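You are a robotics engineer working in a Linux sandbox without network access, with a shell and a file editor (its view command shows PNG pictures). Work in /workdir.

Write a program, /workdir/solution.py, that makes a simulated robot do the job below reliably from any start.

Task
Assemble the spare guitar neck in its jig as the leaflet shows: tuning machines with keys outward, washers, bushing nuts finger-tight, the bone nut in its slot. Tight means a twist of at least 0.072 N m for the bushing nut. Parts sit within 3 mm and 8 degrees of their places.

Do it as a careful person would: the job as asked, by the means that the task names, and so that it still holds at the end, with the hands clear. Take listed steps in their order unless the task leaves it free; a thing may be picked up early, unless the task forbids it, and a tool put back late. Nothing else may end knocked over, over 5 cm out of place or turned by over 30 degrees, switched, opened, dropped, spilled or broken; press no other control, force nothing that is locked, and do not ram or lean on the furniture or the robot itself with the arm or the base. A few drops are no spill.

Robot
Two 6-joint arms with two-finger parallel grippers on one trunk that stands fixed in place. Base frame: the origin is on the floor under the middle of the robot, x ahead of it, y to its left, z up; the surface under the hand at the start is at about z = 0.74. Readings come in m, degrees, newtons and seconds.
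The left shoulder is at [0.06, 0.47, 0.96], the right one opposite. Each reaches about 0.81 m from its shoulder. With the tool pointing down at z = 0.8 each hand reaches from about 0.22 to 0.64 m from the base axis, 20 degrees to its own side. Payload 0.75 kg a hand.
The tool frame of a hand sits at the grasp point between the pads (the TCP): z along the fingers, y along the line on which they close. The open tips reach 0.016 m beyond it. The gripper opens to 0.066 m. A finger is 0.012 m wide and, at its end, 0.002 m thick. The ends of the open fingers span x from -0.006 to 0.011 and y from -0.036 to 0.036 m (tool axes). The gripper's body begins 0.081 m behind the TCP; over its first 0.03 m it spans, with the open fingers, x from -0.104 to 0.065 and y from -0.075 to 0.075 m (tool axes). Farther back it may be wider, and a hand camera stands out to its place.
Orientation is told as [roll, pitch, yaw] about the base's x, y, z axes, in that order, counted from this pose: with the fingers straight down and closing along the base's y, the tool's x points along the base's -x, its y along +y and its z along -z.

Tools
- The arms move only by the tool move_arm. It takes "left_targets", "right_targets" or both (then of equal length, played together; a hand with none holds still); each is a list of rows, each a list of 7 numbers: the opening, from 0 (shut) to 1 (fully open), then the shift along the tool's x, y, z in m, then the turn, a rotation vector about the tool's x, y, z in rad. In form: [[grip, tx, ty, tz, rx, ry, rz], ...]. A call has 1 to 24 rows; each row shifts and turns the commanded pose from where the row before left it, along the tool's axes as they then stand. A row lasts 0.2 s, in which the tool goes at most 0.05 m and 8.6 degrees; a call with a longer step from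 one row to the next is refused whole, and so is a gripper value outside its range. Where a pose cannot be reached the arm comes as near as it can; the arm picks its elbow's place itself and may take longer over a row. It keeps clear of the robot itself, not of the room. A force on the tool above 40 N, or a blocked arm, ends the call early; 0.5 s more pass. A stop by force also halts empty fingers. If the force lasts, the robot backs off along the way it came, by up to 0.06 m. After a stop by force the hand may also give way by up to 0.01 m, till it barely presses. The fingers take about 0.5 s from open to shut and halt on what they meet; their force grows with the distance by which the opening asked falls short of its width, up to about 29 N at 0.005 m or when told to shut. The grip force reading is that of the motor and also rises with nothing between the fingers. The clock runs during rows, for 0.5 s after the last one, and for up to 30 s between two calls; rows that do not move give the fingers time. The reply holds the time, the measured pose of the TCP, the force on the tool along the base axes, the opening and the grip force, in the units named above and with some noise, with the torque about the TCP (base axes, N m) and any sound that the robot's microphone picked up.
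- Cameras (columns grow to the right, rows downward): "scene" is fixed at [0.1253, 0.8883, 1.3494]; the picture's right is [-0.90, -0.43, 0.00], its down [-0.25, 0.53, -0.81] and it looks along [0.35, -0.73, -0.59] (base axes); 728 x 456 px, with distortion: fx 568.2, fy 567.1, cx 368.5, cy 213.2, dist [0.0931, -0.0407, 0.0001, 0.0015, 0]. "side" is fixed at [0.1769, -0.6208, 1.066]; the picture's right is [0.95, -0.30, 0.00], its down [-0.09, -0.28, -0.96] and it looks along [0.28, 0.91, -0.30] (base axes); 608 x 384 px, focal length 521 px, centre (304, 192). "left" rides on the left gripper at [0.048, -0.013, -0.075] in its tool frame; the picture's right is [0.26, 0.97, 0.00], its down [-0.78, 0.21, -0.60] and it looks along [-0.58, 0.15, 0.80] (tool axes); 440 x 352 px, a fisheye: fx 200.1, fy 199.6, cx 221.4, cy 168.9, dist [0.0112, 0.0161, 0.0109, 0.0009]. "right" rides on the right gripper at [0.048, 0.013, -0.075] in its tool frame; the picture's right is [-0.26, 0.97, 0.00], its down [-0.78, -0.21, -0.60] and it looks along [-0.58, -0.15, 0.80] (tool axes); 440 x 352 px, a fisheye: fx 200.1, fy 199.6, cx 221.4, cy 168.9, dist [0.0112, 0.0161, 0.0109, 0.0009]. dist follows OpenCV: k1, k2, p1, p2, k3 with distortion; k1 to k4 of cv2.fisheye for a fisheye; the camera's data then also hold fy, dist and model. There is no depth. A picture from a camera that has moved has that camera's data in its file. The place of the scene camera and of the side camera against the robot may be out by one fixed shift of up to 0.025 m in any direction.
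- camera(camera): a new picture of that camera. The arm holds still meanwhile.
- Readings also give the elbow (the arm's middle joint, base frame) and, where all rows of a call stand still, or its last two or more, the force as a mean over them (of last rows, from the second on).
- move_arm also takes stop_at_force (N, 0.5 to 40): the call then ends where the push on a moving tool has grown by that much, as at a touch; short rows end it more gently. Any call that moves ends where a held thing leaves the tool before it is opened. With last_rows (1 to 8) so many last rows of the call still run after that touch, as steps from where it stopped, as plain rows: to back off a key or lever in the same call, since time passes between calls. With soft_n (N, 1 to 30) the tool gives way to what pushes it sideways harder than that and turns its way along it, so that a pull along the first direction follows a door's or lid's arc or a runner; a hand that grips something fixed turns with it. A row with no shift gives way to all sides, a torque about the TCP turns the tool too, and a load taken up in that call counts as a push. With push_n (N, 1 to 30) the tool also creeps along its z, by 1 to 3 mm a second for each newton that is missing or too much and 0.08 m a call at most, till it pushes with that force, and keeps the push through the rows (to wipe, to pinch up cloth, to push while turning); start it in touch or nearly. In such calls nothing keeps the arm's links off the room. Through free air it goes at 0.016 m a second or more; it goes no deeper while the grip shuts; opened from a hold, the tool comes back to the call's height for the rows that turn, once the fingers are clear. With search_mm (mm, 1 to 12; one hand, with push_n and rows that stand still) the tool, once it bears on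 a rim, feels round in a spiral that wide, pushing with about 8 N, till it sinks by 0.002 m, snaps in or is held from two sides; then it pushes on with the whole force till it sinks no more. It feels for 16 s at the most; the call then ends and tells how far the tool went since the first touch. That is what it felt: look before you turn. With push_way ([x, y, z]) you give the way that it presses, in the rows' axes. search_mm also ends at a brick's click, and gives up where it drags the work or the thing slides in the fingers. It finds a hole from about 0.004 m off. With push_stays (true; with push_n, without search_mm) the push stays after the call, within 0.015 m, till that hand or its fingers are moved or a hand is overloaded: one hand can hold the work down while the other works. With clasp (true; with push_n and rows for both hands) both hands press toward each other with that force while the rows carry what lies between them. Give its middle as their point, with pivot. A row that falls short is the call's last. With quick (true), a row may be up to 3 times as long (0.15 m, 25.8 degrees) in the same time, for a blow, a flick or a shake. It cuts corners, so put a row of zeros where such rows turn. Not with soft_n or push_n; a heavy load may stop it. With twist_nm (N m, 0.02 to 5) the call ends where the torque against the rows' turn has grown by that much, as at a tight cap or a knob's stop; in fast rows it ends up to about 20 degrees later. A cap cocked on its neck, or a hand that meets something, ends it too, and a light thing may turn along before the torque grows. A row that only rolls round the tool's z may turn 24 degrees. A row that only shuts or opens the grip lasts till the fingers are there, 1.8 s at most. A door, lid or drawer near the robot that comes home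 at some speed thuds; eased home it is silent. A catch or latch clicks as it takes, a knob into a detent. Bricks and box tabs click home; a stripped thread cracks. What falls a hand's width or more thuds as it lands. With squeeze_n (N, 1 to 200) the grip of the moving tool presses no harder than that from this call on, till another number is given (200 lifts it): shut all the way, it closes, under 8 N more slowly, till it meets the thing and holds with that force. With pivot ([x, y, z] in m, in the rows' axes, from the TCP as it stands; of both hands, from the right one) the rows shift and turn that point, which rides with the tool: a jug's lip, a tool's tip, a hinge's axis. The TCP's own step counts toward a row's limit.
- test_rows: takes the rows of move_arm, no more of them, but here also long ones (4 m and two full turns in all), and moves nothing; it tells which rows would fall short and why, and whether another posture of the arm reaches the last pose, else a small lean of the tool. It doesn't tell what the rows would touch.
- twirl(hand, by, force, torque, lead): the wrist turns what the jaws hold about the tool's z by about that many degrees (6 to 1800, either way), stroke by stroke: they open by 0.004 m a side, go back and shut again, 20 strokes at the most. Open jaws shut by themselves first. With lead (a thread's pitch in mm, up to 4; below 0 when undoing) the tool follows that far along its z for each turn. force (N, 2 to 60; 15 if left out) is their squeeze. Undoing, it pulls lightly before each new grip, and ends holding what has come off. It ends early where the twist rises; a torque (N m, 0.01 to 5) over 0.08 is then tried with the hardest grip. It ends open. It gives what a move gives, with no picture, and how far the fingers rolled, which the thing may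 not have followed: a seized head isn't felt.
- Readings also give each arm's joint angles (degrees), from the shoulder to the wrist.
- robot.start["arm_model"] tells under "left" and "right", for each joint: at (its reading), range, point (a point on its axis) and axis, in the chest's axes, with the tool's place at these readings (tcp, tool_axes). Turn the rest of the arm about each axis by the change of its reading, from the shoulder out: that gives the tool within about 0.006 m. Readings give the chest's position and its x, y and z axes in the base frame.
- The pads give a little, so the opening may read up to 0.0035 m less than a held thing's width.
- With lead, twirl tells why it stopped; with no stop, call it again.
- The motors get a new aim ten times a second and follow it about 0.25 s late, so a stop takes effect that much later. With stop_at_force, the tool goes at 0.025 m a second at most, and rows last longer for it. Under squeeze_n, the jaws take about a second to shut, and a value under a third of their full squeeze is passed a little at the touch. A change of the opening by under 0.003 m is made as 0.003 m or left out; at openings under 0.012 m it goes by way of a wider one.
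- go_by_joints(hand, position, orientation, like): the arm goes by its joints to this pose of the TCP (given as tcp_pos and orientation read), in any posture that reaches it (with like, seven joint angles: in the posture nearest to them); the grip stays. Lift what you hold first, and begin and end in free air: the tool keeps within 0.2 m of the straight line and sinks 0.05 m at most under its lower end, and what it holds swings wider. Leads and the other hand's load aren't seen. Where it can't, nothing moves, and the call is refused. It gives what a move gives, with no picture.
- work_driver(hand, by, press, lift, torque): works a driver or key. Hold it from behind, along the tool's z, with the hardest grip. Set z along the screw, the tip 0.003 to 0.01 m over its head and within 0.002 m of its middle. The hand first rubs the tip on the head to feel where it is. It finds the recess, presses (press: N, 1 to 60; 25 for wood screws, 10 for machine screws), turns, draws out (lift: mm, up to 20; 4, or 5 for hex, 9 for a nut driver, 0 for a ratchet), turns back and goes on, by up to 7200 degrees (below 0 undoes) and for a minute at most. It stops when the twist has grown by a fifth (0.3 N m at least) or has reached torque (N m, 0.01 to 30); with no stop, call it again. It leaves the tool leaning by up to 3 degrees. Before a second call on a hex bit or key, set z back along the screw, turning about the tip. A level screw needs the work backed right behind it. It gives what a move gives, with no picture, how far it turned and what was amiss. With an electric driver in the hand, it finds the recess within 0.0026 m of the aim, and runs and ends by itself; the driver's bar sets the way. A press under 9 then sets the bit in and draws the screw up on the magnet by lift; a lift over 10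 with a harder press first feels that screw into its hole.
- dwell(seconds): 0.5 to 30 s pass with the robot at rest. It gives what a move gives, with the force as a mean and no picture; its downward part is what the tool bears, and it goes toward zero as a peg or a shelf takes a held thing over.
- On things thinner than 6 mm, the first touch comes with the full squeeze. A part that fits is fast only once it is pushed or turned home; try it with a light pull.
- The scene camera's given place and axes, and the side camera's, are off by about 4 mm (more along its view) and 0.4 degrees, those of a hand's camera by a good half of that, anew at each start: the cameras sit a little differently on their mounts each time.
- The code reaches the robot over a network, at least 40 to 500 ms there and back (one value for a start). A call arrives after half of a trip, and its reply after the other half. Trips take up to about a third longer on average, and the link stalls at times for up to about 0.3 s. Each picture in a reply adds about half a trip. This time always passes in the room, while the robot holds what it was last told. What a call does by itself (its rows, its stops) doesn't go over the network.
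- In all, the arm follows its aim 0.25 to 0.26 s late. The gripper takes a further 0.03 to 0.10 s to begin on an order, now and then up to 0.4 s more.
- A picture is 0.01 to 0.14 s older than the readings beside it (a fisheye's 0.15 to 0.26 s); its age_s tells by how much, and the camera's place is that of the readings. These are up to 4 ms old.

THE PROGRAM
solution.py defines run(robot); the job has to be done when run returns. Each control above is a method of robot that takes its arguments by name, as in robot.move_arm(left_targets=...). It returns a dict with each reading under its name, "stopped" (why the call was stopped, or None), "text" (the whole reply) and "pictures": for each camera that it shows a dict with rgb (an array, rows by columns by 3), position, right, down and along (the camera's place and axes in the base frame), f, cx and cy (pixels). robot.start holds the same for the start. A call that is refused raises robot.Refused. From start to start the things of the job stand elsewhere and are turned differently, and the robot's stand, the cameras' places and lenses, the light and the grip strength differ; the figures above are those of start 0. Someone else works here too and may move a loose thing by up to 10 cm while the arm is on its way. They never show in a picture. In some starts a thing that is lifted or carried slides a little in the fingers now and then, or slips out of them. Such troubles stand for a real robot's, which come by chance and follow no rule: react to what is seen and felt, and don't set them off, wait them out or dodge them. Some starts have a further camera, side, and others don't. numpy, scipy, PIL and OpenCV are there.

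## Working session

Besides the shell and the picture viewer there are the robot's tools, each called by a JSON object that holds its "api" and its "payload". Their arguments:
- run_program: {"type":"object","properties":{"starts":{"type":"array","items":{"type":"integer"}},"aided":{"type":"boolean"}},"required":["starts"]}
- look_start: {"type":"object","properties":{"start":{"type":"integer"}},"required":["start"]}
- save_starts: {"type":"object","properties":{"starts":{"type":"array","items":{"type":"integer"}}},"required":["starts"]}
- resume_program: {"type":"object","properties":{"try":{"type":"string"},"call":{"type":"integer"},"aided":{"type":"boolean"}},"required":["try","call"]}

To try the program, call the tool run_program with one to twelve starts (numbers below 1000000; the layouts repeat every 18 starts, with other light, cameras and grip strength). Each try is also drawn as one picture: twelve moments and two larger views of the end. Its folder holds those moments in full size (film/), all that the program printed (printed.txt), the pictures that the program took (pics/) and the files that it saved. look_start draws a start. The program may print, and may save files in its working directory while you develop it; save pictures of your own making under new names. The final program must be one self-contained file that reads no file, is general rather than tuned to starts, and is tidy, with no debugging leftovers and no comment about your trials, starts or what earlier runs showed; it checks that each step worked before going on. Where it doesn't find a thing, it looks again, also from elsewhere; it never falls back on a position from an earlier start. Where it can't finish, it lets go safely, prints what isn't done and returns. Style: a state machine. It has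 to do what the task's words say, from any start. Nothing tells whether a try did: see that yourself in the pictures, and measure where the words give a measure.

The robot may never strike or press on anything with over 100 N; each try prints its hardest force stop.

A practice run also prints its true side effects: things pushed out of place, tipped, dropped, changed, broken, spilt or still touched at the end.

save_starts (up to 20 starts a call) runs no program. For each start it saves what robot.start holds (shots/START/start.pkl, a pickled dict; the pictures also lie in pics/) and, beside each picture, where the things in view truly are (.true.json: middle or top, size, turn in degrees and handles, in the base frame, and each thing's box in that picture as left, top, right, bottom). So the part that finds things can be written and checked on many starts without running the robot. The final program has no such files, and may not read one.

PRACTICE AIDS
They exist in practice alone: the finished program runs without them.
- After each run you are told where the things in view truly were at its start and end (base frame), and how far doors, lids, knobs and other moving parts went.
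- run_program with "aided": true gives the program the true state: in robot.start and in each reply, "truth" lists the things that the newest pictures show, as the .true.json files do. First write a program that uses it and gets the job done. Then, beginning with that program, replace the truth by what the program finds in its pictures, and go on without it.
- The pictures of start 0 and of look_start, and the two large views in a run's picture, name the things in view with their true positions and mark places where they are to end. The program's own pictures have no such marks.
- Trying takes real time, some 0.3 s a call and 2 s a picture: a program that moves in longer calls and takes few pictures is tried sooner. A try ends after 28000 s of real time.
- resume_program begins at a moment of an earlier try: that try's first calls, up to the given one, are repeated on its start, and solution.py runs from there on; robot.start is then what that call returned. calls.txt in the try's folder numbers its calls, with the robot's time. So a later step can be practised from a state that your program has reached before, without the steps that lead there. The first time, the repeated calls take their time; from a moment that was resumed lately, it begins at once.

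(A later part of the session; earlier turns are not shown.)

```bash
cd /workdir; cat src/c_hand.py src/d_arm.py
```

```text
# ---------------------------------------------------------------- the arms' and hands' build

SIDES = {'left': -1, 'right': 1}
UPPER_ARM, FOREARM, HAND_LENGTH = np.array([60.0, 0.0, 300.0]), 300.0, 199.5
JOINT_RANGE = np.radians([(-170, 170), (-100, 68), (20, 155), (-80, 80), (17, 118), (-164, 164)])
FULL_OPENING = 66.0
TIP_Z, TIP_X = 15.8, (-1.5, 8.3)
TIP, TIP_CORNERS = np.array([np.mean(TIP_X), 0.0, TIP_Z]), [(x, 0.0, TIP_Z) for x in TIP_X]
HAND_CORNERS = np.array([(-104, 0, -81), (65, 0, -81), (0, -75, -81), (0, 75, -81), (0, 0, 0)], float)
DOWN = pointing(0, 0)


def shoulder(side):
    return np.array([60.0, -470.0 * SIDES[side], 960.0])


def links(side, joints):
    """Poses of the six links in the base frame, each with its origin on its joint's axis."""
    angles = np.degrees(joints)
    frames = [shift(*shoulder(side)) @ turn(Z, angles[0])]
    for offset, axis, angle in zip((0 * Z, UPPER_ARM, FOREARM * Z, 0 * Z, 0 * Z), (Y, Y, Z, Y, Z), angles[1:]):
        frames.append(frames[-1] @ shift(*offset) @ turn(axis, angle))
    return frames


def forward(side, joints):
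    return links(side, joints)[-1] @ shift(z=HAND_LENGTH)


def backward(side, pose):
    """Joint angles for a tool pose in the base frame, with the arm stretched out where it is too far."""
    wrist = pose[:3, 3] - HAND_LENGTH * pose[:3, 2] - shoulder(side)
    upper, crook = norm(UPPER_ARM), np.arctan2(UPPER_ARM[0], UPPER_ARM[2])
    bend = np.arccos(np.clip((wrist @ wrist - upper ** 2 - FOREARM ** 2) / (2 * upper * FOREARM), -1, 1))
    swing = np.arctan2(wrist[1], wrist[0])
    lift = np.arctan2(norm(wrist[:2]), wrist[2]) - np.arctan2(FOREARM * np.sin(bend), upper + FOREARM * np.cos(bend))
    rest = (turn(Z, np.degrees(swing)) @ turn(Y, np.degrees(lift + bend)))[:3, :3].T @ pose[:3, :3]
    return np.array([swing, lift - crook, bend + crook, np.arctan2(rest[1, 2], rest[0, 2]),
                     np.arccos(np.clip(rest[2, 2], -1, 1)), np.arctan2(rest[2, 1], -rest[2, 0])])


def weight_torques(side, joints, load):
    """What the arm's own weight and a load in kg put on each joint, in N m."""
    frames = links(side, joints)
    masses = [(1, 0.8, 0.65 * UPPER_ARM), (2, 0.75, 0.55 * FOREARM * Z), (5, 0.9, np.array([-10.0, 0, 80])),
              (5, load, HAND_LENGTH * Z)]
    torques = np.zeros(6)
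    for link, mass, centre in masses:
        place = carry(frames[link], centre)
        for joint in range(1, link + 1):
            lever, axis = place - frames[joint][:3, 3], frames[joint][:3, 2 if joint in (3, 5) else 1]
            torques[joint] += 9.81e-3 * mass * (lever[0] * axis[1] - lever[1] * axis[0])
    return torques


def finger_point(sign, opening, depth, front, outer):
    """A point on one of a finger's four long edges, depth behind its tip, in tool axes."""
    depth = np.asarray(depth, float)
    x = TIP_X[1] + 0.197 * depth if front else TIP_X[0] - 0.36 * depth
    y = opening / 2 + (2 + 0.44 * depth if outer else 0.1 * depth)
    return np.stack([x, sign * y, TIP_Z - depth], -1)


def finger_outline(opening):
    """Points along the fingers' outline as the hand's own camera sees it, and directions that keep the finger on the right."""
    points, ways = [], []
    share = np.linspace(0.12, 0.88, 12)[:, None]
    for sign in (-1, 1):
        for start, end in ((finger_point(sign, opening, 0, True, False), finger_point(sign, opening, 0, False, False)),
                           finger_point(sign, opening, (0, 45), False, False),
                           finger_point(sign, opening, (22, 0), True, True)):
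            points.append(start + (end - start) * share)
            ways.append(np.tile(sign * (start - end) / norm(end - start), (len(share), 1)))
    return np.concatenate(points), np.concatenate(ways)


def hide_fingers(picture, tool, opening):
    """Mark the part of a hand's picture that its own fingers cover."""
    covered = np.zeros(picture.clear.shape, np.uint8)
    for sign in (-1, 1):
        wedge = np.concatenate([finger_point(sign, opening, np.linspace(0, 100, 12), front, outer)
                                for front in (True, False) for outer in (True, False)])
        knuckle = [(x, sign * (opening / 2 + y), z) for x, z in ((20, -32), (24, -40), (24, -90)) for y in (4, 18, 30)]
        for points in (wedge[wedge[:, 2] > -35], wedge[wedge[:, 2] < -25], knuckle):
            pixels = np.rint(picture.project(carry(tool, points))).astype(np.int32)
            cv2.fillConvexPoly(covered, cv2.convexHull(pixels), 1)
    picture.clear &= cv2.dilate(covered, np.ones((5, 5))) == 0


@functools.lru_cache(64)
def hand_points(side, opening):
    """Points on the outside of the hand, in tool axes, and the room that each needs."""
    depths = np.r_[0:16:2, 16:100:5]
    points = [finger_point(sign, opening, depths, front, outer) * share
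              + finger_point(sign, opening, depths, not front, outer) * (1 - share)
              for sign in (-1, 1) for outer in (True, False) for front, share in ((True, 1), (True, 0.5), (False, 1))]
    lens = 13 * SIDES[side]
    for x, y, z in (((20, 30), (-opening / 2 - 32, opening / 2 + 32), (-60, -30)), ((-25, 25), (-75, 75), (-125, -81)),
                    ((-104, -55), (-24, 24), (-125, -81)), ((33, 65), (lens - 17, lens + 17), (-105, -70))):
        ticks = [np.linspace(low, high, int((high - low) / 9) + 2) for low, high in (x, y, z)]
        box = np.stack(np.meshgrid(*ticks), -1).reshape(-1, 3)
        points.append(box[((box == box.min(0)) | (box == box.max(0))).any(1)])
    points = np.concatenate(points)
    return points, np.clip((TIP_Z - points[:, 2]) / 12, 0, 6)


# ---------------------------------------------------------------- where the hands truly are

class Calibration:
    """Kalman filter for the errors of both arms and for the poses of the things that are tracked.

    Each arm has offsets and sag at its joints, a shifted base, a shifted camera and a small local error, which
    fades as the arm goes away from where it last took a picture.
    """

    OFFSET, SAG, BASE, MOUNT, LOCAL = (slice(6 * index, 6 * index + 6) for index in range(5))
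    SPREAD = np.r_[np.radians([0.4, 0.7, 0.7, 1.2, 2.5, 3.5]), np.radians([1e-3, 0.05, 0.1, 0.5, 0.5, 0.5]),
                   6, 3, 3, np.radians([0.3, 0.3, 0.3]), 2.5, 2.5, 2.5, np.radians([0.25, 0.25, 0.25]),
                   0.35, 0.35, 0.35, np.radians([0.09, 0.09, 0.09])]

    def __init__(self, start, bodies):
        self.bodies, self.base = bodies, shift(z=-740)
        self.errors = {side: np.zeros(30) for side in SIDES}
        self.rows = {'left': slice(0, 30), 'right': slice(30, 60)}
        self.last_look = {side: np.zeros(6) for side in SIDES}
        self.loads = {side: 0.0 for side in SIDES}
        self.mounts = {side: inverse(read_pose(start, side)) @ Picture(start['pictures'][side]).pose for side in SIDES}
        self.covariance = np.diag(np.r_[self.SPREAD, self.SPREAD, np.zeros(6 * len(bodies))] ** 2)

    def set_origin(self, origin):
        """Make a roughly known pose the origin of the world."""
        self.base = inverse(origin) @ self.base
        for axis, spread in ((0, 30), (1, 30), (2, 5), (5, np.radians(5))):
            common = np.zeros(len(self.covariance))
            for side in SIDES:
                step = spread * np.eye(6)[axis]
                common[self.rows[side]][self.BASE] = step + np.r_[np.cross(step[3:], self._root(side)[:3, 3]), 0, 0, 0]
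            self.covariance += np.outer(common, common)

    def loosen(self, body, spread):
        """Forget what was learnt of a body's pose; it is now known to this spread in mm and degrees."""
        rows = 60 + 6 * self.bodies.index(body) + np.arange(6)
        self.covariance[rows], self.covariance[:, rows] = 0, 0
        self.covariance[rows, rows] = np.r_[spread[:3], np.radians(spread[3:])] ** 2

    def shoulder(self, side):
        return self._root(side)[:3, 3] + self.errors[side][self.BASE][:3]

    def _root(self, side):
        return self.base @ shift(*shoulder(side))

    def _stand(self, side, errors):
        return nudge(self._root(side), errors[self.BASE]) @ shift(*-shoulder(side))

    def to_base(self, side):
        return inverse(self._stand(side, self.errors[side]))

    def torques(self, side, joints):
        return weight_torques(side, joints, self.loads[side])

    def _fading(self, side, joints):
        return np.exp(-norm(joints - self.last_look[side]) / 0.6)

    def tool(self, side, joints, errors=None, torques=None):
        """True pose of the tool when the joints read thus."""
        errors = self.errors[side] if errors is None else errors
        torques = self.torques(side, joints) if torques is None else torques
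        true_joints = joints + errors[self.OFFSET] + errors[self.SAG] * torques
        return nudge(self._stand(side, errors) @ forward(side, true_joints),
                     errors[self.LOCAL] * self._fading(side, joints))

    def joints(self, side, pose, exact=True):
        """What the joints read when the tool truly has this pose."""
        errors, to_base = self.errors[side], self.to_base(side)
        joints = backward(side, to_base @ pose) - errors[self.OFFSET]
        if exact:
            sag = errors[self.SAG] * self.torques(side, joints)
            local = errors[self.LOCAL] * self._fading(side, joints - sag)
            joints = backward(side, to_base @ nudge(pose, -local)) - errors[self.OFFSET] - sag
        return joints

    def mount(self, side, errors=None):
        return nudge(self.mounts[side], (self.errors[side] if errors is None else errors)[self.MOUNT])

    def camera(self, side, joints, errors=None, torques=None):
        return self.tool(side, joints, errors, torques) @ self.mount(side, errors)

    def _camera_jacobian(self, side, joints):
        torques = self.torques(side, joints)
        now = self.camera(side, joints, None, torques)
        jacobian = np.zeros((6, len(self.covariance)))
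        for index, step in enumerate(np.diag(1e-3 * self.SPREAD)):
            moved = self.camera(side, joints, self.errors[side] + step, torques)
            jacobian[:, self.rows[side].start + index] = step_between(now, moved) / step[index]
        return jacobian

    def _correct(self, change):
        for side in SIDES:
            self.errors[side] = self.errors[side] + change[self.rows[side]]

    def _sharpen(self, jacobian, information):
        across = self.covariance @ jacobian.T
        gain = np.linalg.solve(np.eye(len(jacobian)) + information @ jacobian @ across, information)
        self.covariance = self.covariance - across @ gain @ across.T
        self.covariance = (self.covariance + self.covariance.T) / 2

    def _arrive(self, side, joints):
        """Let the local error fade on the way to a new picture."""
        rows = np.arange(len(self.covariance))[self.rows[side]][self.LOCAL]
        fading = 0.97 * self._fading(side, joints)
        self.errors[side][self.LOCAL] *= fading
        self.covariance[rows] *= fading
        self.covariance[:, rows] *= fading
        self.covariance[rows, rows] += (1 - fading ** 2) * self.SPREAD[self.LOCAL] ** 2
        self.last_look[side] = joints

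    def absorb_points(self, picture, points, pixels, spread):
        """Learn from points of the world that a hand's picture shows at these pixels."""
        side, joints = picture.side, picture.joints
        self._arrive(side, joints)
        camera = self._camera_jacobian(side, joints)
        picture.pose = self.camera(side, joints)
        slopes = np.concatenate([picture.gradient(points, axis) for axis in np.eye(2)])
        levers = np.tile(points - picture.eye, (2, 1))
        jacobian = -np.c_[slopes, np.cross(levers, slopes)] @ camera
        self._sharpen(jacobian, np.eye(len(jacobian)) / spread ** 2)
        self._correct(self.covariance @ jacobian.T @ (pixels - picture.project(points)).T.ravel() / spread ** 2)
        picture.pose = self.camera(side, joints)

    def absorb_edges(self, picture, bodies):
        """Learn from the edges of these bodies in a hand's picture. Returns how many fit and were due, by body."""
        side, joints = picture.side, picture.joints
        self._arrive(side, joints)
        identity = np.eye(len(self.covariance))
        jacobian = np.concatenate([self._camera_jacobian(side, joints)]
                                  + [identity[60 + 6 * self.bodies.index(body):][:6] for body in bodies])
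        covariance = jacobian @ self.covariance @ jacobian.T + 1e-12 * np.eye(len(jacobian))
        picture.pose, starts = self.camera(side, joints), [body.pose for body in bodies]
        steps, information, fits = align(picture, bodies, covariance)
        fitting, due = np.sum(fits, 0)
        if fitting < max(25, 0.35 * due):
            for body, start in zip(bodies, starts):
                body.pose = start
            picture.pose = self.camera(side, joints)
            return {}
        gain = self.covariance @ jacobian.T @ np.linalg.inv(covariance)
        self._correct(gain @ steps)
        for _ in range(2):
            self._correct(gain[:, :6] @ step_between(self.camera(side, joints), picture.pose))
        self._sharpen(jacobian, information / 4)
        return dict(zip(bodies, fits))

    def absorb_fingers(self, side, views):
        """Learn how the camera sits against the fingers from pictures of them."""
        mount, prior = self.mount(side), np.diag(self.SPREAD[self.MOUNT] ** -2.0)
        steps = np.zeros(6)
        for reach in (12, 8, 5, 3, 2, 2):
            pose, rows, found = nudge(mount, steps), [], []
            for picture in views:
                points, ways = finger_outline(picture.opening)
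                pixels = picture.project(points, pose)
                along = picture.project(points + 0.1 * ways, pose) - pixels
                normals = along[:, ::-1] * [-1, 1] / norm(along)[:, None]
                across = np.arange(-reach - 1, reach + 1.01, 0.25)
                light = picture.read(pixels[:, None] + across[:, None] * normals[:, None]).mean(2)
                slope = (light[:, :-6] - light[:, 6:]) * (light[:, 6:] < 110)
                best = slope[:, 1:-1].argmax(1) + 1
                sharp = slope.max(1) > 30
                gradient = picture.gradient(points, normals, pose)
                rows.append(-np.c_[gradient, np.cross(points - pose[:3, 3], gradient)][sharp])
                found.append((across[3] + 0.25 * summit(slope, best))[sharp])
            rows, found, change = np.concatenate(rows), np.concatenate(found), np.zeros(6)
            for scale in np.geomspace(reach, reach / 5, 6):
                weights = 1 / (1 + ((found - rows @ change) / scale) ** 2) ** 2 / scale ** 2
                information = rows.T @ (rows * weights[:, None])
                change = np.linalg.solve(information + prior, rows.T @ (weights * found) - prior @ steps)
            steps = steps + change
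        if (np.abs(found - rows @ change) < 0.5).sum() < 25 * len(views):
            return False
< truncated lines 282-304 >
...ach joint comes to rest from its command, by its load and the way it last went; learnt as it goes."""

    def __init__(self):
        self.terms = np.radians([(0, 0, -0.28, 0), (0, 0.14, -0.28, -0.058), (0, 0.14, -0.3, -0.058),
                                 (0, 0.7, -0.2, 0), (0, 0.7, -0.22, 0), (0, 0.7, -0.35, 0)])
        spreads = np.radians([(0.1, 0, 0.1, 0)] + [(0.2, 0.02, 0.15, 0.015)] * 2 + [(0.1, 0.3, 0.1, 0.1)] * 3)
        self.covariance = np.array([np.diag(spread ** 2) for spread in spreads])

    @staticmethod
    def _features(torques, ways):
        return np.c_[np.ones(6), torques, ways, ways * np.abs(torques)]

    def lag(self, torques, ways):
        return (self.terms * self._features(torques, ways)).sum(1)

    def learn(self, torques, ways, lag, moved):
        surprise = np.clip(lag - self.lag(torques, ways), -0.006, 0.006)
        for joint, features in enumerate(self._features(torques, ways)):
            if moved[joint]:
                covariance = self.covariance[joint] + np.diag(np.radians([0.02, 0, 0.01, 0]) ** 2)
                gain = covariance @ features / (features @ covariance @ features + np.radians(0.08) ** 2)
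                self.terms[joint] += gain * surprise[joint]
                self.covariance[joint] = covariance - np.outer(gain, features @ covariance)


class Arm:
    """One arm, moved by the true pose of its tool in the world.

    While it has a load, held is that load's pose in the hand and width what the fingers read when they took it.
    """

    SLACK = np.radians([0.02, 0.02, 0.04, 0.12, 0.1, 0.2])
    RAMP = np.radians([0.3, 0.3, 0.5, 0.6, 0.6, 1.0])

    def __init__(self, robot, side, calibration):
        self.robot, self.side, self.calibration = robot, side, calibration
        self.friction, self.ways = Friction(), np.zeros(6)
        self.command, self.grip = read_pose(robot.start, side), 1.0
        self.load, self.held, self.width, self.calls = None, np.eye(4), 0.0, 0
        self._note(robot.start)

    def _note(self, reply):
        self.reply = reply
        self.aimed = self.joints = backward(self.side, read_pose(reply, self.side))
        self.opening = 1000 * reply[self.side + '_gripper_width']

    @property
    def pose(self):
        return self.calibration.tool(self.side, self.joints)

    @property
    def load_pose(self):
        return self.pose @ self.held

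    def holds(self):
        return self.load is not None and abs(self.opening - self.width) < 2.5

    def reaches(self, pose):
        if self.stretch(pose) > LONGEST_REACH:
            return False
        corners = carry(self.calibration.to_base(self.side) @ pose, HAND_CORNERS) - shoulder(self.side)
        in_stand = (corners @ (1, 0, 0.6) < 43) & (corners[:, 2] < -92)
        if in_stand.any() or norm(corners[:, :2]).min() < SHORTEST_REACH:
            return False
        joints = self.calibration.joints(self.side, pose, exact=False)
        return bool((joints > JOINT_RANGE[:, 0]).all() and (joints < JOINT_RANGE[:, 1]).all())

    def stretch(self, pose):
        """Distance from the shoulder to the wrist."""
        return norm(pose[:3, 3] - HAND_LENGTH * pose[:3, 2] - self.calibration.shoulder(self.side))

    def bearing(self, point):
        """Direction from the shoulder to a point, seen from above."""
        way = np.asarray(point)[:2] - self.calibration.shoulder(self.side)[:2]
        return np.degrees(np.arctan2(way[1], way[0]))

    def least_lean(self, poses_for):
        """The smallest lean of the tool with which it reaches all the poses that poses_for gives for that lean."""
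        return next((lean for lean in range(0, 46, 2) if all(map(self.reaches, poses_for(lean)))), np.inf)

    def within_reach(self, pose):
        """The pose, drawn toward the shoulder as far as the arm's length asks."""
        excess = max(self.stretch(pose) - LONGEST_REACH, 0.0)
        way = pose[:3, 3] - HAND_LENGTH * pose[:3, 2] - self.calibration.shoulder(self.side)
        return shift(*-1.05 * excess * way[:2] / norm(way[:2])) @ pose

    def rows_to(self, commands, opening=None):
        """Rows that take the command through these joint angles, split where a step is too long."""
        self.grip = self.grip if opening is None else opening / FULL_OPENING
        rows = []
        for joints in commands:
            start, goal = backward(self.side, self.command), forward(self.side, joints)
            step = step_between(self.command, goal)
            count = int(max(norm(step[:3]) / ROW_SHIFT, norm(step[3:]) / ROW_TURN)) + 1
            for index in range(1, count + 1):
                pose = goal if index == count else forward(self.side, start + (joints - start) * index / count)
                step = step_between(np.eye(4), inverse(self.command) @ pose)
                rows.append([self.grip, *map(float, step[:3] / 1000), *map(float, step[3:])])
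                self.command = pose
        return rows

    def still(self, count):
        return [[self.grip, 0.0, 0.0, 0.0, 0.0, 0.0, 0.0]] * count

    def send(self, rows, **options):
        for first in range(0, len(rows), 24):
            self.calls += 1
            self._note(self.robot.move_arm(**{self.side + '_targets': rows[first:first + 24]}, **options))
            if self.reply['stopped']:
                reason = self.reply['stopped']
                self.stay()
                raise Stopped(reason)

    def stay(self):
        """Command the arm to remain where it is, without pressing on anything."""
        self.ways = np.zeros(6)
        lag = self.friction.lag(self.calibration.torques(self.side, self.joints), self.ways)
        try:
            self.anchor(forward(self.side, self.joints - lag))
        except self.robot.Refused:
            self.command = read_pose(self.reply, self.side)

    def anchor(self, command):
        """Give the robot the command in absolute terms, so that both sides agree on it."""
        angles = Rotation.from_matrix(command[:3, :3] @ DOWN[:3, :3].T).as_euler('xyz', degrees=True)
        self._note(self.robot.go_by_joints(hand=self.side, position=[float(value) for value in command[:3, 3] / 1000],
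                                           orientation=[float(angle) for angle in angles],
                                           like=self.reply[self.side + '_joint angles']))
        self.command, self.calls = command, 0

    def commands_for(self, path, onward=False):
        """Commands under which the joints, with their sag and friction, read as on this path.

        On an onward move, joints that keep their direction also keep the lag that they have.
        """
        held, commands = self.aimed, []
        rest = held - backward(self.side, self.command) - self.friction.lag(self.calibration.torques(self.side, held), self.ways)
        for joints in path:
            change = joints - held
            steady = (change * self.ways > 0) & (onward | (rest == 0))
            moving = steady | (np.abs(change) > self.SLACK)
            self.ways = np.where(moving, np.sign(change), self.ways)
            held, rest = np.where(moving, joints, held), np.where(moving & ~steady, 0.0, rest)
            commands.append(held - self.friction.lag(self.calibration.torques(self.side, held), self.ways) - rest)
        return commands

    def follow(self, path, opening=None, free=True, pause=1, lead=0, **options):
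        """Take the joints along a path, lead rows after the fingers. A move through free air teaches the friction."""
        before, rows = self.joints, self.rows_to(self.commands_for(path), opening)
        self.send(self.still(lead) + rows + self.still(pause), **options)
        if free:
            self._learn(before)
        else:
            self.aimed = path[-1]

    def _learn(self, before):
        self.friction.learn(self.calibration.torques(self.side, self.joints), self.ways,
                            self.joints - backward(self.side, self.command),
                            (self.joints - before) * self.ways > 3 * self.SLACK)

    def line(self, start, end, pace=30.0):
        """Joint angles along a straight line between two poses, pace mm apart at the most."""
        step = step_between(start, end)
        count = int(max(norm(step[:3]) / pace, norm(step[3:]) / np.radians(pace / 4.5))) + 1
        return [self.calibration.joints(self.side, self.within_reach(nudge(start, step * index / count)))
                for index in range(1, count + 1)]

    def eased(self, path):
        """The path with a slow end, which makes the joints come to rest alike each time."""
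        change = path[-1] - (path[-2] if len(path) > 1 else self.aimed)
        ramp = np.clip(change, -self.RAMP, self.RAMP)
        return path[:-1] + [path[-1] - ramp * share for share in (1, 2 / 3, 1 / 3, 0)]

    def slide(self, pose, opening=None, pace=30.0):
        self.follow(self.eased(self.line(self.calibration.tool(self.side, self.aimed), pose, pace)), opening)

    def work(self, poses, opening=None, pace=4.0, **options):
        """Aim the tool along poses while it touches something; the soft joints press by what it falls short."""
        starts = [self.calibration.tool(self.side, self.aimed)] + poses[:-1]
        path = [joints for start, end in zip(starts, poses) for joints in self.line(start, end, pace)]
        self.follow(path, opening, False, **options)

    def sink(self, pose, pace=2.0):
        """Go on slowly, straight down from a landing."""
        path = self.line(shift(z=(self.pose - pose)[2, 3]) @ pose, pose, pace)
        self.send(self.rows_to(self.commands_for(path, onward=True)) + self.still(1))

    def standoff(self, pose, height=APPROACH, point=TIP):
        """A pose above this one, turned about a point of the tool so that every joint has to move on the way down.

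        Joints that have just moved some way come to rest most alike.
        """
        centre = carry(pose, point)
        axis = carry(turn(Z, self.bearing(centre)), (1, -1, 1))
        return shift(*centre + height * Z) @ turn(axis, 0.2 * height) @ shift(*-centre) @ pose

    def glide(self, pose, free=True):
        """A short move, which the robot makes in one smooth sweep."""
        before, commands = self.joints, self.commands_for([self.calibration.joints(self.side, pose)])
        try:
            self.anchor(forward(self.side, commands[0]))
            self.send(self.still(1))
        except self.robot.Refused:
            self.send(self.rows_to(commands) + self.still(1))
        if free:
            self._learn(before)

    def approach(self, pose, point=TIP):
        """Come to rest just above a pose, with every joint already on its way there."""
        if self.stretch(pose) > LONGEST_REACH + 6:
            raise Trouble(f'the {self.side} arm does not reach that far')
        first = self.standoff(pose, APPROACH, point)
        if norm(step_between(self.pose, first) * [1, 1, 1, 200, 200, 200]) > 5:
            self.glide(first)
        self.glide(self.standoff(pose, APPROACH / 2, point))

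    def land(self, pose, tolerance=0.7, press=0.0, tries=4):
        """Come down on a pose from above, anew till the readings put the fingertips within tolerance.

        With press, the tool aims that much deeper, so as to be sure to touch what lies there.
        """
        aim = shift(z=-press) @ pose
        for attempt in range(tries):
            self.approach(aim)
            self.glide(aim, free=False)
            miss = carry(self.pose, TIP) - carry(pose, TIP)
            if norm([miss[0], miss[1], 0.5 * (miss[2] - np.clip(miss[2], -press, 0))]) < tolerance * (1 + attempt / 4):
                break
            aim = shift(*-0.4 * np.clip(miss, -2, 2) * [1, 1, not press and miss[2] < 2]) @ aim
        return miss

    def aloft(self, pose):
        """The pose, raised till the hand and its load pass over everything on the table."""
        lowest = carry(pose, hand_points(self.side, self.opening)[0])[:, 2].min()
        if self.load is not None:
            lowest = min(lowest, carry(pose @ self.held, self.load.corners)[:, 2].min())
        return self.within_reach(shift(z=max(SAFE_HEIGHT - lowest, 0.0)) @ pose)

    def travel(self, pose, opening=None, pace=36.0):
        """Go up, across at a safe height and down to a pose."""
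        if self.calls > 12 and norm(self.aloft(self.pose)[:3, 3] - self.pose[:3, 3]) < 1:
            self.anchor(self.command)
        start, end = self.aloft(self.pose), self.aloft(pose)
        path = self.line(self.pose, start, pace) if start[2, 3] > self.pose[2, 3] + 1 else []
        first, last = (self.calibration.joints(self.side, each) for each in (start, end))
        count = int(max(norm(end[:3, 3] - start[:3, 3]) / pace, np.abs(last - first).max() / np.radians(pace / 5))) + 1
        for index in range(1, count + 1):
            between = self.calibration.tool(self.side, first + (last - first) * index / count)
            path.append(self.calibration.joints(self.side, self.aloft(between)))
        if end[2, 3] > pose[2, 3] + 1:
            path += self.line(end, pose, pace * 0.6)
        self.follow(self.eased(path), opening)

    def bear(self, mass):
        """From now on the hand carries this mass in kg."""
        self.calibration.loads[self.side] = mass
        self.ways = np.zeros(6)

    def gazing(self, point, distance, yaw, lean):
        """The pose of a leaning tool from which its camera sees a point between the fingers."""
        tool = pointing(yaw, lean)
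        return shift(*point - carry(tool, self.calibration.mount(self.side)[:3, 3] + distance * GAZE)) @ tool

    def vantage(self, point, distance, yaw):
        """A pose from which the camera sees a point as steeply and as near that yaw as it can."""
        turned = wrap(self.bearing(point) - yaw)
        for _, share, lean in sorted((abs(lean + 8) + 0.4 * abs(share * turned), share, lean)
                                     for share in (0, 0.5, 1) for lean in range(-24, 49, 4)):
            pose = self.gazing(point, distance, yaw + share * turned, lean)
            if self.reaches(pose) and self.aloft(pose)[2, 3] < pose[2, 3] + 15:
                return self.aloft(pose)
        return None

    def watch(self, point, distance, yaw, opening=FULL_OPENING):
        """Take the camera to see a point; tells whether it could."""
        pose = self.vantage(np.asarray(point, float), distance, yaw)
        if pose is not None:
            self.travel(pose, opening)
        return pose is not None

    def set_opening(self, opening, **options):
        self.grip = opening / FULL_OPENING
        self.send(self.still(3), **options)

    def picture(self):
        picture = Picture(self.robot.camera(camera=self.side)['pictures'][self.side])
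        picture.side, picture.joints, picture.opening = self.side, self.joints, self.opening
        picture.pose = self.calibration.camera(self.side, self.joints)
        hide_fingers(picture, self.pose, self.opening)
        return picture
```

```bash
cd /workdir; tail -16 src/c_hand.py; head -14 src/d_arm.py; cat src/e_parts.py
```

```text
                information = rows.T @ (rows * weights[:, None])
                change = np.linalg.solve(information + prior, rows.T @ (weights * found) - prior @ steps)
            steps = steps + change
        if (np.abs(found - rows @ change) < 0.5).sum() < 25 * len(views):
            return False
        jacobian = np.eye(len(self.covariance))[self.rows[side]][self.MOUNT]
        across = self.covariance @ jacobian.T
        self._correct(across @ np.linalg.solve(jacobian @ across, steps))
        self._sharpen(jacobian, information / (2 * len(views)))
        return True


def read_pose(reply, side):
    pose = shift(*1000 * np.array(reply[side + '_tcp_pos']))
    pose[:3, :3] = Rotation.from_euler('xyz', reply[side + '_orientation'], degrees=True).as_matrix() @ DOWN[:3, :3]
    return pose


# ---------------------------------------------------------------- moving an arm

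SAFE_HEIGHT, APPROACH = 80.0, 15.0
SHORTEST_REACH, LONGEST_REACH = 140.0, 597.0
GAZE = np.array([-0.2, 0.0, 0.98])
ROW_SHIFT, ROW_TURN = 42.0, np.radians(7.8)


class Friction:
    """How far each joint comes to rest from its command, by its load and the way it last went; learnt as it goes."""

    def __init__(self):


# ---------------------------------------------------------------- the small parts and how they are seen

class Outline:
    """Edges by which a bright metal part is recognised; either side of an edge may be the darker one."""

    def __init__(self, *solids):
        self.solids = solids
        self.points, self.ways, self.radii, self.weights = np.zeros((0, 3)), np.zeros((0, 3)), np.zeros(0), np.zeros(0)

    def _add(self, points, ways, radius, weight):
        self.points, self.ways = np.r_[self.points, points], np.r_[self.ways, ways / norm(ways)[:, None]]
        self.radii, self.weights = np.r_[self.radii, [radius] * len(ways)], np.r_[self.weights, [weight] * len(ways)]
        return self

    def rim(self, corners, height, weight=1.0, each=1):
        """A level polygon, with so many points on each side."""
        corners = np.c_[corners, np.full(len(corners), height)]
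        sides = np.repeat(np.roll(corners, -1, 0) - corners, each, 0)
        shares = np.tile((np.arange(each) + 1) / (each + 1), len(corners))[:, None]
        return self._add(np.repeat(corners, each, 0) + shares * sides, sides, 0.0, weight)

    def rod(self, start, end, radius, weight=1.0, count=6):
        points, ways = np.linspace(start, end, count), np.tile(np.subtract(end, start), (count, 1))
        return self._add(points, ways, radius, weight)._add(points, ways, -radius, weight)

    def seen_from(self, eye):
        """Points, directions and weights of the edges that show to an eye, given in the part's own frame."""
        sideways = np.cross(self.ways, eye - self.points)
        points = self.points + self.radii[:, None] * sideways / (norm(sideways)[:, None] + 1e-9)
        distances, shown = norm(points - eye), np.ones(len(points), bool)
        for solid in self.solids:
            near, _, far, _ = solid.crossing(eye, (points - eye) / distances[:, None])
            shown &= np.minimum(far, distances) - near < 0.8
        return points[shown], self.ways[shown], self.weights[shown]


def edge_evidence(picture, outline, poses):
    """For some poses near the first: the sum of the picture's edges along the outline, the weight seen and that due."""
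    points, ways, weights = outline.seen_from(carry(inverse(poses[0]), picture.eye))
    pixels = picture.project(carry(poses[0], points))
    along = picture.project(carry(poses[0], points + 0.1 * ways)) - pixels
    along, shown, sums = along / (norm(along)[:, None] + 1e-9), picture.shows(pixels), np.zeros(len(poses))
    if shown.any():
        cosine, sine = along[shown].T
        tensor = picture.edges(picture.project(points[shown] @ poses[:, :3, :3].transpose(0, 2, 1) + poses[:, None, :3, 3]))
        across = np.maximum((tensor * np.c_[sine * sine, -2 * sine * cosine, cosine * cosine]).sum(-1), 0)
        lengthwise = np.maximum(tensor[..., 0] + tensor[..., 2] - across, 0)
        sums = (np.log1p(np.sqrt(across) / 0.02) - np.log1p(np.sqrt(lengthwise) / 0.02)) @ weights[shown]
    return np.broadcast_arrays(sums, weights[shown].sum(), weights.sum())


def outline_scores(pictures, outline, poses):
    sums, weights, due = np.sum([edge_evidence(picture, outline, poses) for picture in pictures], 0)
    return sums / np.maximum(weights, 0.6 * due / len(pictures))


def fit_outline(pictures, outline, pose, spread, axes=np.eye(4), rounds=7, count=400):
    """The pose at which the outline suits the pictures best, and how well.

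    It is sought within about this spread along and about some axes, which are given in the part's frame.
    """
    random = np.random.default_rng(0)
    mean, root = np.zeros(6), np.diag(np.asarray(spread, float))
    for index in range(rounds):
        steps = mean + random.standard_normal((count * (3 if index == 0 else 1), 6)) @ root.T
        steps[0] = mean
        moves = np.tile(np.eye(4), (len(steps), 1, 1))
        moves[:, :3, :3], moves[:, :3, 3] = Rotation.from_rotvec(steps[:, 3:], degrees=True).as_matrix(), steps[:, :3]
        poses = pose @ axes @ moves @ inverse(axes)
        scores = outline_scores(pictures, outline, poses)
        order = np.argsort(0.01 * ((steps / (np.asarray(spread) + 1e-3)) ** 2).sum(1) - scores)
        elite = steps[order[:12]]
        mean = elite[0] if index < 2 else elite.mean(0)
        root = np.linalg.cholesky(np.cov(elite.T) + 0.12 * root @ root.T + 1e-12 * np.eye(6))
    return poses[order[0]], float(scores[order[0]])


def stadium(half_width, half_length, count=7):
    """Corners of a rectangle whose ends along y are rounded off."""
    angles = np.linspace(0, np.pi, count)
    cap = np.c_[half_width * np.cos(angles), half_length - half_width + half_width * np.sin(angles)]
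    return np.r_[cap, -cap]


def grip_at(point, yaw, lean):
    """The tool with the middle of its fingertips at a point."""
    return shift(*point) @ pointing(yaw, lean) @ shift(*-TIP)


def tip_rise(lean):
    """How far the middle of a leaning fingertip lies above its lower corner."""
    return (TIP_X[1] - TIP_X[0]) / 2 * abs(np.sin(np.radians(lean)))


def lean_of(tool):
    """How far a tool whose fingers close level leans forward."""
    return np.degrees(np.arctan2(-tool[2, 0], -tool[2, 2]))


def corner_grip(height, rise, lean):
    """The tool with its fingertips' lower corner at a height, and their edge at most rise higher on the part's axis."""
    half, angle = (TIP_X[1] - TIP_X[0]) / 2, np.radians(lean)
    ahead = max(half * np.cos(angle) - rise / max(abs(np.tan(angle)), 1e-6), 0.0)
    return grip_at((np.sign(lean) * ahead, 0, height + tip_rise(lean)), 0, lean)


def laid(rotation, centre, height):
    """A posture: a part so turned, with its centre at a height over the origin."""
    return shift(z=height) @ rotation @ shift(*-np.array(centre))


class Part(Body):
    """A small part. Its origin lies in the middle of its underside; TURNS about z leave it as it was.

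    It is sought in POSTURES, on the parts board also in those ON_BOARD, and later also in those it may have FALLEN
    into; each comes with the yaws to try. It counts as seen where its OUTLINE scores SURE and its swatch lies within
    SHADES of the table's brightness.

    The fingers come down at OPENING, within AIM of their place and PRESS beyond it, and read GRIP once they hold it.
    Its MAKESHIFTS are grasps that will do only for moving it. If it lies astray, it is pinched at its HANDLE.
    """

    COUNT, TURNS, AIM, PRESS, SWIVEL, SURE = 6, (0,), 0.8, 0.0, 18.0, 0.8
    POSTURES, ON_BOARD, FALLEN, MAKESHIFTS = [(np.eye(4), range(1))], [], [], []

    def __init__(self, pose):
        super().__init__([], self.SOLIDS)
        self.pose, self.score, self.post, self.done = pose, 0.0, None, False

    @property
    def centre(self):
        return carry(self.pose, self.CENTRE)

    def level_axes(self):
        """The world's axes at the part's centre, in its own frame."""
        return inverse(self.pose) @ shift(*self.centre)

    def doubt(self):
        """Spread of a lying part's pose, in mm and degrees along and about the world's axes."""
        return np.array([0.8, 0.8, 0.3, 0, 0, 1.0])

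    def turns(self, pose):
        return self.TURNS

    def grip(self, grasp):
        return self.GRIP

    def swatch(self):
        return carry(self.pose, self.SWATCH)

    def settled(self, pose):
        """The pose into which the part falls when it is let go in this one, just over the table."""
        postures = [posture @ turn(Z, angle) for posture, _ in self.POSTURES + self.FALLEN for angle in self.TURNS]
        posture = max(postures, key=lambda posture: posture[2, :3] @ pose[2, :3])
        return upright(*carry(pose, self.CENTRE)[:2], 0, heading(pose @ inverse(posture))) @ posture


def astray(pose):
    return tilt_of(pose) > 55


class Machine(Part):
    """A tuning machine; its key points along x."""

    NAME, GRIP, OPENING, AIM = 'tuning machine', (16.5, 21.0), 30.0, 1.2
    CENTRE, HANDLE, POST_GRIP = (0, 0, 5.4), (0, 0, 26), (2.5, 8.5)
    SOLIDS = [Prism(rectangle(-10, 10, -10, 10), 0, 11), Prism(circle(4, 8), 11, 41.5),
              Prism(rectangle(10, 24, -2.5, 2.5), 4, 10), Prism(stadium(7.8, 11.3, 4) + (31, 0), 4, 10)]
    HOUSING, KEY = rectangle(-9.25, 9.25, -9.25, 9.25), stadium(7.2, 11, 9) + (31.1, 0)
    OUTLINE = (Outline(Prism(HOUSING, 0, 10.8), Prism(KEY, 5, 9.1), Prism(circle(2.4), 10.8, 41.5))
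               .rim(HOUSING, 10.8, each=6).rim(KEY, 9.1).rim(KEY, 5)
               .rod((12, 0, 7.4), (21, 0, 7.4), 1.85, 0.6, 4).rod((0, 0, 19), (0, 0, 37), 2.5, 0.6))
    SURE, SWATCH, SHADES = 0.66, [(31, y, 8) for y in (-5, 0, 5)], (-0.8, 1)
    POSTURES = [(np.eye(4), range(0, 360, 6))]
    MAKESHIFTS = [grip_at((0, 0, 22), yaw, lean) for yaw in range(0, 360, 30) for lean in range(-24, 37, 12)]

    def grip(self, grasp):
        return self.POST_GRIP if carry(grasp, TIP)[2] > 15 else self.GRIP

    def grasps(self, pose):
        return [grip_at((0, 0, 5.4 + tip_rise(lean)), yaw, lean) for yaw in (0, 180) for lean in range(-32, 41, 4)]


class Washer(Part):
    NAME, GRIP, OPENING, PRESS = 'washer', (12.5, 16.5), 21.0, 2.0
    THICKNESS, CENTRE, TURNS = 1.8, (0, 0, 0.9), range(0, 360, 24)
    SOLIDS = [Prism(circle(8.2), 0, THICKNESS)]
    OUTLINE = Outline().rim(circle(7.9, 24), THICKNESS).rim(circle(4.6, 16), THICKNESS)
    SWATCH, SHADES = np.c_[circle(6.2, 8), np.full(8, THICKNESS)], (-0.95, 1)
    ON_BOARD = [(shift(z=PEG_SHOULDER - BOARD_TOP), range(1)), (laid(turn(Y, 35), CENTRE, 5.3), range(0, 360, 30))]

    def doubt(self):
        return np.array([0.8, 0.8, 0.6, 3, 3, 3] if tilt_of(self.pose) > 10 else [0.8, 0.8, 0, 0, 0, 0])

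    def turns(self, pose):
        """A leaning washer, which slopes down along its x, is taken only by its level diameter."""
        return (0,) if tilt_of(pose) > 10 else self.TURNS

    def grasps(self, pose):
        """Only upright fingers, set down on the surface, catch the rim of a washer that lies flat."""
        on_peg = abs(pose[2, 3] - PEG_SHOULDER) < 2
        leans = range(12, 45, 4) if tilt_of(pose) > 10 else range(0, 29 if on_peg else 1, 4)
        return [corner_grip(0.0, 0.6, lean) for lean in leans]


class Nut(Part):
    """A bushing nut, standing on its stem; two flats of its head face along y."""

    NAME, GRIP, OPENING = 'bushing nut', (9.0, 12.6), 18.0
    WIDTH, HEIGHT, STEM, TURNS = 10.4, 12.0, 7.0, range(0, 360, 60)
    CENTRE = HANDLE = (0, 0, 9.75)
    SOLIDS = [Prism(circle(6.5, 6), 0, HEIGHT)]
    OUTLINE = (Outline(Prism(circle(5.95, 6), 7.5, HEIGHT), Prism(circle(3.85, 14), 0, 7.5))
               .rim(circle(5.95, 6), HEIGHT, each=4).rim(circle(3.05, 14), HEIGHT, 2).rim(circle(6.2, 6), 7.5, 0.3, each=4)
               .rim(circle(3.9, 14), 0, 0.7).rim(circle(3.05, 14), 0).rod((0, 0, 1), (0, 0, 6), 3.9, 0.5, 4))
    ON_POST = Outline(Prism(circle(2.5), 0, 22)).rim(circle(5.95, 6), HEIGHT, each=4).rim(circle(3.05, 14), HEIGHT)
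    SHADES = (-4, -0.55)
    POSTURES = [(np.eye(4), range(0, 60, 15)), (laid(turn(X, 180), CENTRE, 2.25), range(0, 60, 15))]
    FALLEN = [(laid(turn(Y, 90) @ turn(Z, 90), CENTRE, WIDTH / 2), range(0, 360, 15))]
    MAKESHIFTS = [turn(Z, yaw) @ corner_grip(7.6, 1.0, lean) for yaw in (-20, 0, 20) for lean in range(-32, 41, 8)]

    def doubt(self):
        return np.array([0.8, 0.8, 0, 0, 0, 5.0])

    def swatch(self):
        """The mouth of its bore, if that faces up."""
        mouths = carry(self.pose, [(0, 0, 0), (0, 0, self.HEIGHT)])
        return mouths[mouths[:, 2] > mouths[:, 2].min() + 9]

    def grasps(self, pose):
        return [corner_grip(self.STEM + 0.6, 1.0, lean) for lean in range(0, 41, 4)]


class Bone(Part):
    """The bone nut; it is longest along x."""

    NAME, COUNT, GRIP, OPENING, SWIVEL, HEIGHT = 'bone nut', 1, (38.0, 44.0), 52.0, 0.0, 9.3
    CENTRE = HANDLE = (0, 0, HEIGHT / 2)
    SOLIDS = [Prism(rectangle(-21, 21, -2.5, 2.5), 0, HEIGHT)]
    OUTLINE = Outline(*SOLIDS).rim(SOLIDS[0].outline, HEIGHT, each=8).rim(SOLIDS[0].outline, 0, 0.5, each=8)
    SWATCH, SHADES = [(x, 0, 8) for x in (-14, 0, 14)], (-0.4, 1)
    POSTURES, ON_BOARD = [], [(shift(z=PEDESTAL - BOARD_TOP), range(0, 180, 6))]
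    FALLEN = [(np.eye(4), range(0, 180, 6))]

    def grasps(self, pose):
        """By its ends, above what goes into the slot."""
        return [turn(Z, yaw) @ corner_grip(5.0, 0.8, lean) for yaw in (90, -90) for lean in range(0, 41, 4)]


KINDS = (Machine, Bone, Washer, Nut)
```

```bash
cd /workdir; cat src/f_shop.py
```

```text
# ---------------------------------------------------------------- the bench: what stands where, and what can be done

BACK_LEAN, TIPPING = -36, 84


class Bench:
    """Both arms and everything on the table."""

    def __init__(self, robot):
        self.jig, self.board, self.neck, self.rest = self.bodies = [make_jig(), make_board(), make_neck(), make_rest()]
        self.robot, self.calibration = robot, Calibration(robot.start, self.bodies)
        self.arms = [Arm(robot, side, self.calibration) for side in SIDES]
        self.left, self.right = self.arms
        self.located, self.parts, self.neck_seated = [], [], False
        self.table, self.oriented, self.lost, self.phantoms = None, [], [], []
        self.random, self.whim = np.random.default_rng(0), 0.0

    def look(self, arm):
        """A picture from an arm's camera, which also tells where that arm truly is."""
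        picture = arm.picture()
        picture.fits = self.calibration.absorb_edges(picture, self.located)
        return picture

    def take(self, arm):
        """Send the other arm out of this one's way."""
        for other in self.arms:
            home = self.calibration.base @ shift(300, -380 * SIDES[other.side], 930) @ pointing(20 * SIDES[other.side], 0)
            if other is not arm and norm(other.pose[:3, 3] - home[:3, 3]) > 40:
                other.travel(home)
        return arm

    def supports(self):
        """What a small part may lie on."""
        return [self.jig, self.board, self.rest] + [self.neck] * self.neck_seated

    def nearer_arm(self, point):
        return min(self.arms, key=lambda arm: norm(point - self.calibration.shoulder(arm.side)))

    def known(self, kind):
        return [part for part in self.parts if isinstance(part, kind)]

    def missing(self, kind):
        return kind.COUNT - len(self.known(kind))

    def loose(self, kind):
        return [part for part in self.known(kind) if part.post is None]

    def open_posts(self, kind):
        return [post for post in POSTS if all(part.post != post for part in self.known(kind))]

    def lose(self, part, in_vain=False):
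        """Give up what was known of a part, but for the place near which it is to be sought.

        A place where a hand went in vain is less believed from now on.
        """
        self.parts.remove(part)
        self.lost.append(part)
        self.phantoms += [part] * in_vain

    def mistrust(self, part):
        return sum(other.NAME == part.NAME and norm(other.centre[:2] - part.centre[:2]) < 8 for other in self.phantoms)

    def on_headstock(self, post, height=0.0, yaw=0.0):
        return upright(*carry(self.neck.pose, (*post, HEAD_THICKNESS + height)), yaw)

    def room(self, arm, pose, opening, spared, heights=(3, 12, 30)):
        """Clearance of a hand that comes down to a pose, from everything but the spared things."""
        points, needed = hand_points(arm.side, opening)
        points = np.concatenate([carry(pose, points) + height * Z for height in heights])
        needed, low = np.tile(needed, len(heights)), points[:, 2] < 75
        if not low.any():
            return 10.0
        obstacles = [thing for thing in self.bodies + self.parts if thing not in spared]
        return min(clearance(points[low], needed[low], obstacles), (points[:, 2] - needed).min())

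    def widest(self, arm, part, pose):
        """The opening for fingers that come or go beside a part: a wide one is less apt to brush it."""
        openings = part.OPENING + np.array([8.0, 4.0]) * (not part.PRESS)
        return next((opening for opening in openings if self.room(arm, pose, opening, [part]) > 2), part.OPENING)

    def merit(self, arm, part, grasp, poses):
        """How well an arm can hold a part by a grasp in all these poses; below zero where it can't.

        After a trouble the bench's whim blurs the merits, so that the same way is not tried over and over.
        """
        if not all(arm.reaches(pose @ grasp) for pose in poses):
            return -10.0
        room = min(self.room(arm, pose @ grasp, part.OPENING, [part]) for pose in poses)
        slack = LONGEST_REACH - max(arm.stretch(pose @ grasp) for pose in poses)
        roll = abs(self.calibration.joints(arm.side, poses[0] @ grasp, exact=False)[5])
        ease = min(slack, 10) / 10 + 1.5 * abs((poses[0] @ grasp)[2, 2]) ** 4 - 0.1 * roll
        return room if room < 0 else (min(room, 3.0) + ease) * (1 - self.whim * self.random.random())

    def best_turn(self, arm, part, grasp, pose):
        """Of the poses that are alike for a part, the best for a grasp, with its merit."""
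        poses = [pose @ turn(Z, angle) for angle in part.turns(pose)]
        return max(((self.merit(arm, part, grasp, [pose]), pose) for pose in poses), key=lambda entry: entry[0])

    def ways(self, part, rate, grasps=None):
        """Arms and grasps for a part, the best first, each with the merit that rate gives it."""
        ways = [(rate(arm, grasp), arm, grasp)
                for arm in self.arms for grasp in (part.grasps(part.pose) if grasps is None else grasps)]
        return sorted((way for way in ways if way[0] > 0), key=lambda way: -way[0])

    def best_way(self, part, ways, pose):
        """Of these ways, the best that also works where the part has this pose."""
        best = (0.0, None, None)
        for merit, arm, grasp in ways:
            if merit > best[0]:
                best = max(best, (min(merit, self.best_turn(arm, part, grasp, pose)[0]), arm, grasp), key=lambda way: way[0])
        return best

    def foreseen(self):
        """The bench as it will be with the machines and the neck in the jig, but without the loose parts."""
        later, neck = copy.copy(self), copy.copy(self.neck)
        neck.pose = NECK_SEATED
        later.bodies = [neck if body is self.neck else body for body in self.bodies]
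        later.parts = [Machine(pocket_pose(post)) for post in POSTS]
        return later

    def inside_table(self, points):
        """How far these points lie from the table's edge."""
        return (self.table.levels[2:] - points @ self.table.normals[2:].T).min(-1)

    def free_room(self, part, pose):
        """Clearance of a part in a pose from everything else and from the table's edge."""
        corners, others = carry(pose, part.corners), [thing for thing in self.bodies + self.parts if thing is not part]
        return min(clearance(corners, 2.0, others), self.inside_table(corners).min() / 8)

    def spare_places(self, near):
        """Places on the bare table between the robot and the jig, the nearest to a point first."""
        places = table_grid((-294, -50, -220, 560), 12.0)[:, ::2].reshape(-1, 3)
        places = places[(surface(places, self.bodies) == 0) & (self.inside_table(places) > 15)]
        return places[np.argsort(norm(places[:, :2] - near[:2]))]

    def stopover(self, part, rate):
        """How to take a part and where to put it down, so that it can be taken on well: merit, arm, grasp, pose."""
        first_ways, last_ways = self.takings(part), self.ways(part, rate, part.grasps(np.eye(4)))
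        between = np.mean([self.calibration.shoulder(side) for side in SIDES], 0) + 330 * X
        best = (0.0, None, None, None)
        for count, place in enumerate(self.spare_places(between) if first_ways and last_ways else []):
            for yaw in range(0, 360 // len(part.TURNS), 15):
                pose = upright(*place, yaw)
                room = self.free_room(part, pose)
                if room > best[0]:
                    onward = self.best_way(part, last_ways, pose)[0]
                    if onward > best[0]:
                        merit, arm, grasp = self.best_way(part, first_ways, pose)
                        best = max(best, (min(merit, onward, room), arm, grasp, pose), key=lambda way: way[0])
            if best[0] > 0 and best[0] > min(3.5, first_ways[0][0], last_ways[0][0]) - count / 40:
                break
        merit, arm, grasp, pose = best
        return merit, arm, grasp, self.best_turn(arm, part, grasp, pose)[1] if merit else None

    def resting_poses(self, arm, part, grasp, lean):
        """Roomy poses on the table in which an arm can set a part down with its tool at a lean, the nearest first."""
        later = self.foreseen()
        for place in self.spare_places(part.centre):
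            roomy = min(clearance(place + np.c_[circle(14), np.full(12, height)], 0, later.bodies + later.parts)
                        for height in (2, 25)) > 9 and self.inside_table(place) > 35
            for yaw in sorted(range(-180, 180, 15), key=abs) * bool(roomy):
                tool = pointing(arm.bearing(place) + yaw, lean)
                pose = tool @ inverse(grasp)
                lowest = np.r_[carry(pose, part.corners), carry(tool, TIP_CORNERS)][:, 2].min()
                pose = shift(*(place - carry(pose, part.CENTRE))[:2], -lowest) @ pose
                if (arm.reaches(shift(z=SAFE_HEIGHT) @ pose @ grasp) and self.free_room(part, pose) > 4.5
                        and self.merit(arm, part, grasp, [pose]) > 3.5 * (1 - self.whim)):
                    yield pose

    def pinches(self, part, pose, leans, sides=(0,)):
        """Ways to pinch a part that lies astray, with the tool facing where the part's axis points, or aside from that."""
        inverted = tilt_of(pose) > 160
        yaws = heading(pose) + np.array(part.TURNS) if inverted else [np.degrees(np.arctan2(pose[1, 2], pose[0, 2]))]
        ways = []
        for yaw, lean in itertools.product(np.add.outer(yaws, sides).ravel(), leans):
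            point = carry(pose, part.HANDLE) + 2.5 * pointing(yaw, lean)[:3, 2]
            point[2] = max(point[2], surface(point, self.supports()) + 0.4 + tip_rise(lean))
            grasp = inverse(pose) @ grip_at(point, yaw, lean)
            ways += [(self.merit(arm, part, grasp, [pose, shift(z=40) @ pose]), arm, grasp) for arm in self.arms]
        return sorted((way for way in ways if way[0] > 0), key=lambda way: -way[0])

    def takings(self, part, makeshifts=True):
        """All ways to take a part as it lies, the best first."""
        if astray(part.pose):
            return self.pinches(part, part.pose, range(-32, 45, 4), (0, 180))
        ways = self.ways(part, lambda arm, grasp: self.best_turn(arm, part, grasp, part.pose)[0])
        if makeshifts and max((way[0] for way in ways), default=0) < 4:
            ways += self.ways(part, lambda arm, grasp: 0.8 * self.best_turn(arm, part, grasp, part.pose)[0], part.MAKESHIFTS)
        return sorted(ways, key=lambda way: -way[0])

    def rearrangement(self, part):
        """A move that leaves a part lying better: arm, grasp and the pose in which to set it down.

        One that lies astray is taken with the hand leaning back and set down with it leaning forward, which tips it
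        by nearly a quarter turn. Otherwise, or where the hand can't lean back, it is taken as it lies to a roomy place.
        """
        tippings = self.pinches(part, part.pose, [BACK_LEAN]) if astray(part.pose) else []
        for ways, angle in ((tippings, TIPPING), (self.takings(part), 0)):
            for _, arm, grasp in ways[:4]:
                for pose in self.resting_poses(arm, part, grasp, lean_of(part.pose @ grasp) + angle):
                    then = part.settled(pose)
                    if not astray(then) or all(self.pinches(part, nudge(then, [0, 0, 0, 0, 0, yaw]), [BACK_LEAN])
                                               for yaw in (-0.15, 0.15)):
                        return arm, grasp, pose
        raise Trouble(f'a {part.NAME} cannot be moved from where it lies')

    def hemmed_in(self):
        """A loose part that can be taken now, but hardly once the machines and the neck are in, if there is one."""
        later = self.foreseen()
        for part in self.loose(Nut) + self.loose(Washer):
            then = max((way[0] for way in later.takings(part, False)), default=0)
            if then < 3 and max((way[0] for way in self.takings(part)), default=0) > then + 0.5:
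                return part
        return None

    def choose(self, parts, posts, rate):
        """The next move for parts of one kind: part, post, arm, grasp and, if it has to go in two stages, a stopover.

        The parts are shared out among the posts so that as many as possible go straight there.
        """
        rates = [remembered(functools.partial(rate, post)) for post in posts]
        plans = []
        for part in parts:
            taking = remembered(lambda arm, grasp: self.best_turn(arm, part, grasp, part.pose)[0])
            plans.append([(self.ways(part, lambda arm, grasp: giving(arm, grasp) > 0 and min(
                giving(arm, grasp), taking(arm, grasp))) + [(0.0, None, None)])[0] for giving in rates])
        merits = np.array([[plan[0] for plan in row] for row in plans])
        pairs = sorted(zip(*linear_sum_assignment(-np.sqrt(merits))), key=lambda pair: pair[1])
        for row, column in pairs:
            if merits[row, column] > 2.5:
                return parts[row], posts[column], *plans[row][column][1:], None
        row, column = np.unravel_index(merits.argmax(), merits.shape)
        best = (merits[row, column], parts[row], posts[column], *plans[row][column][1:], None)
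        for row in sorted(range(len(parts)), key=lambda row: -parts[row].pose[1, 3]):
            column = dict(pairs).get(row, 0)
            merit, *move = self.stopover(parts[row], rates[column])
            best = max(best, (0.7 * merit, parts[row], posts[column], *move), key=lambda plan: plan[0])
            if best[0] > 2:
                break
        if best[0] > 0:
            return best[1:]
        raise Trouble(f'no {parts[0].NAME} can be reached')


def remembered(rate):
    """The same rating of an arm and a grasp, worked out only once for each."""
    known = {}

    def recall(arm, grasp):
        key = arm.side, grasp.tobytes()
        if key not in known:
            known[key] = rate(arm, grasp)
        return known[key]

    return recall
```

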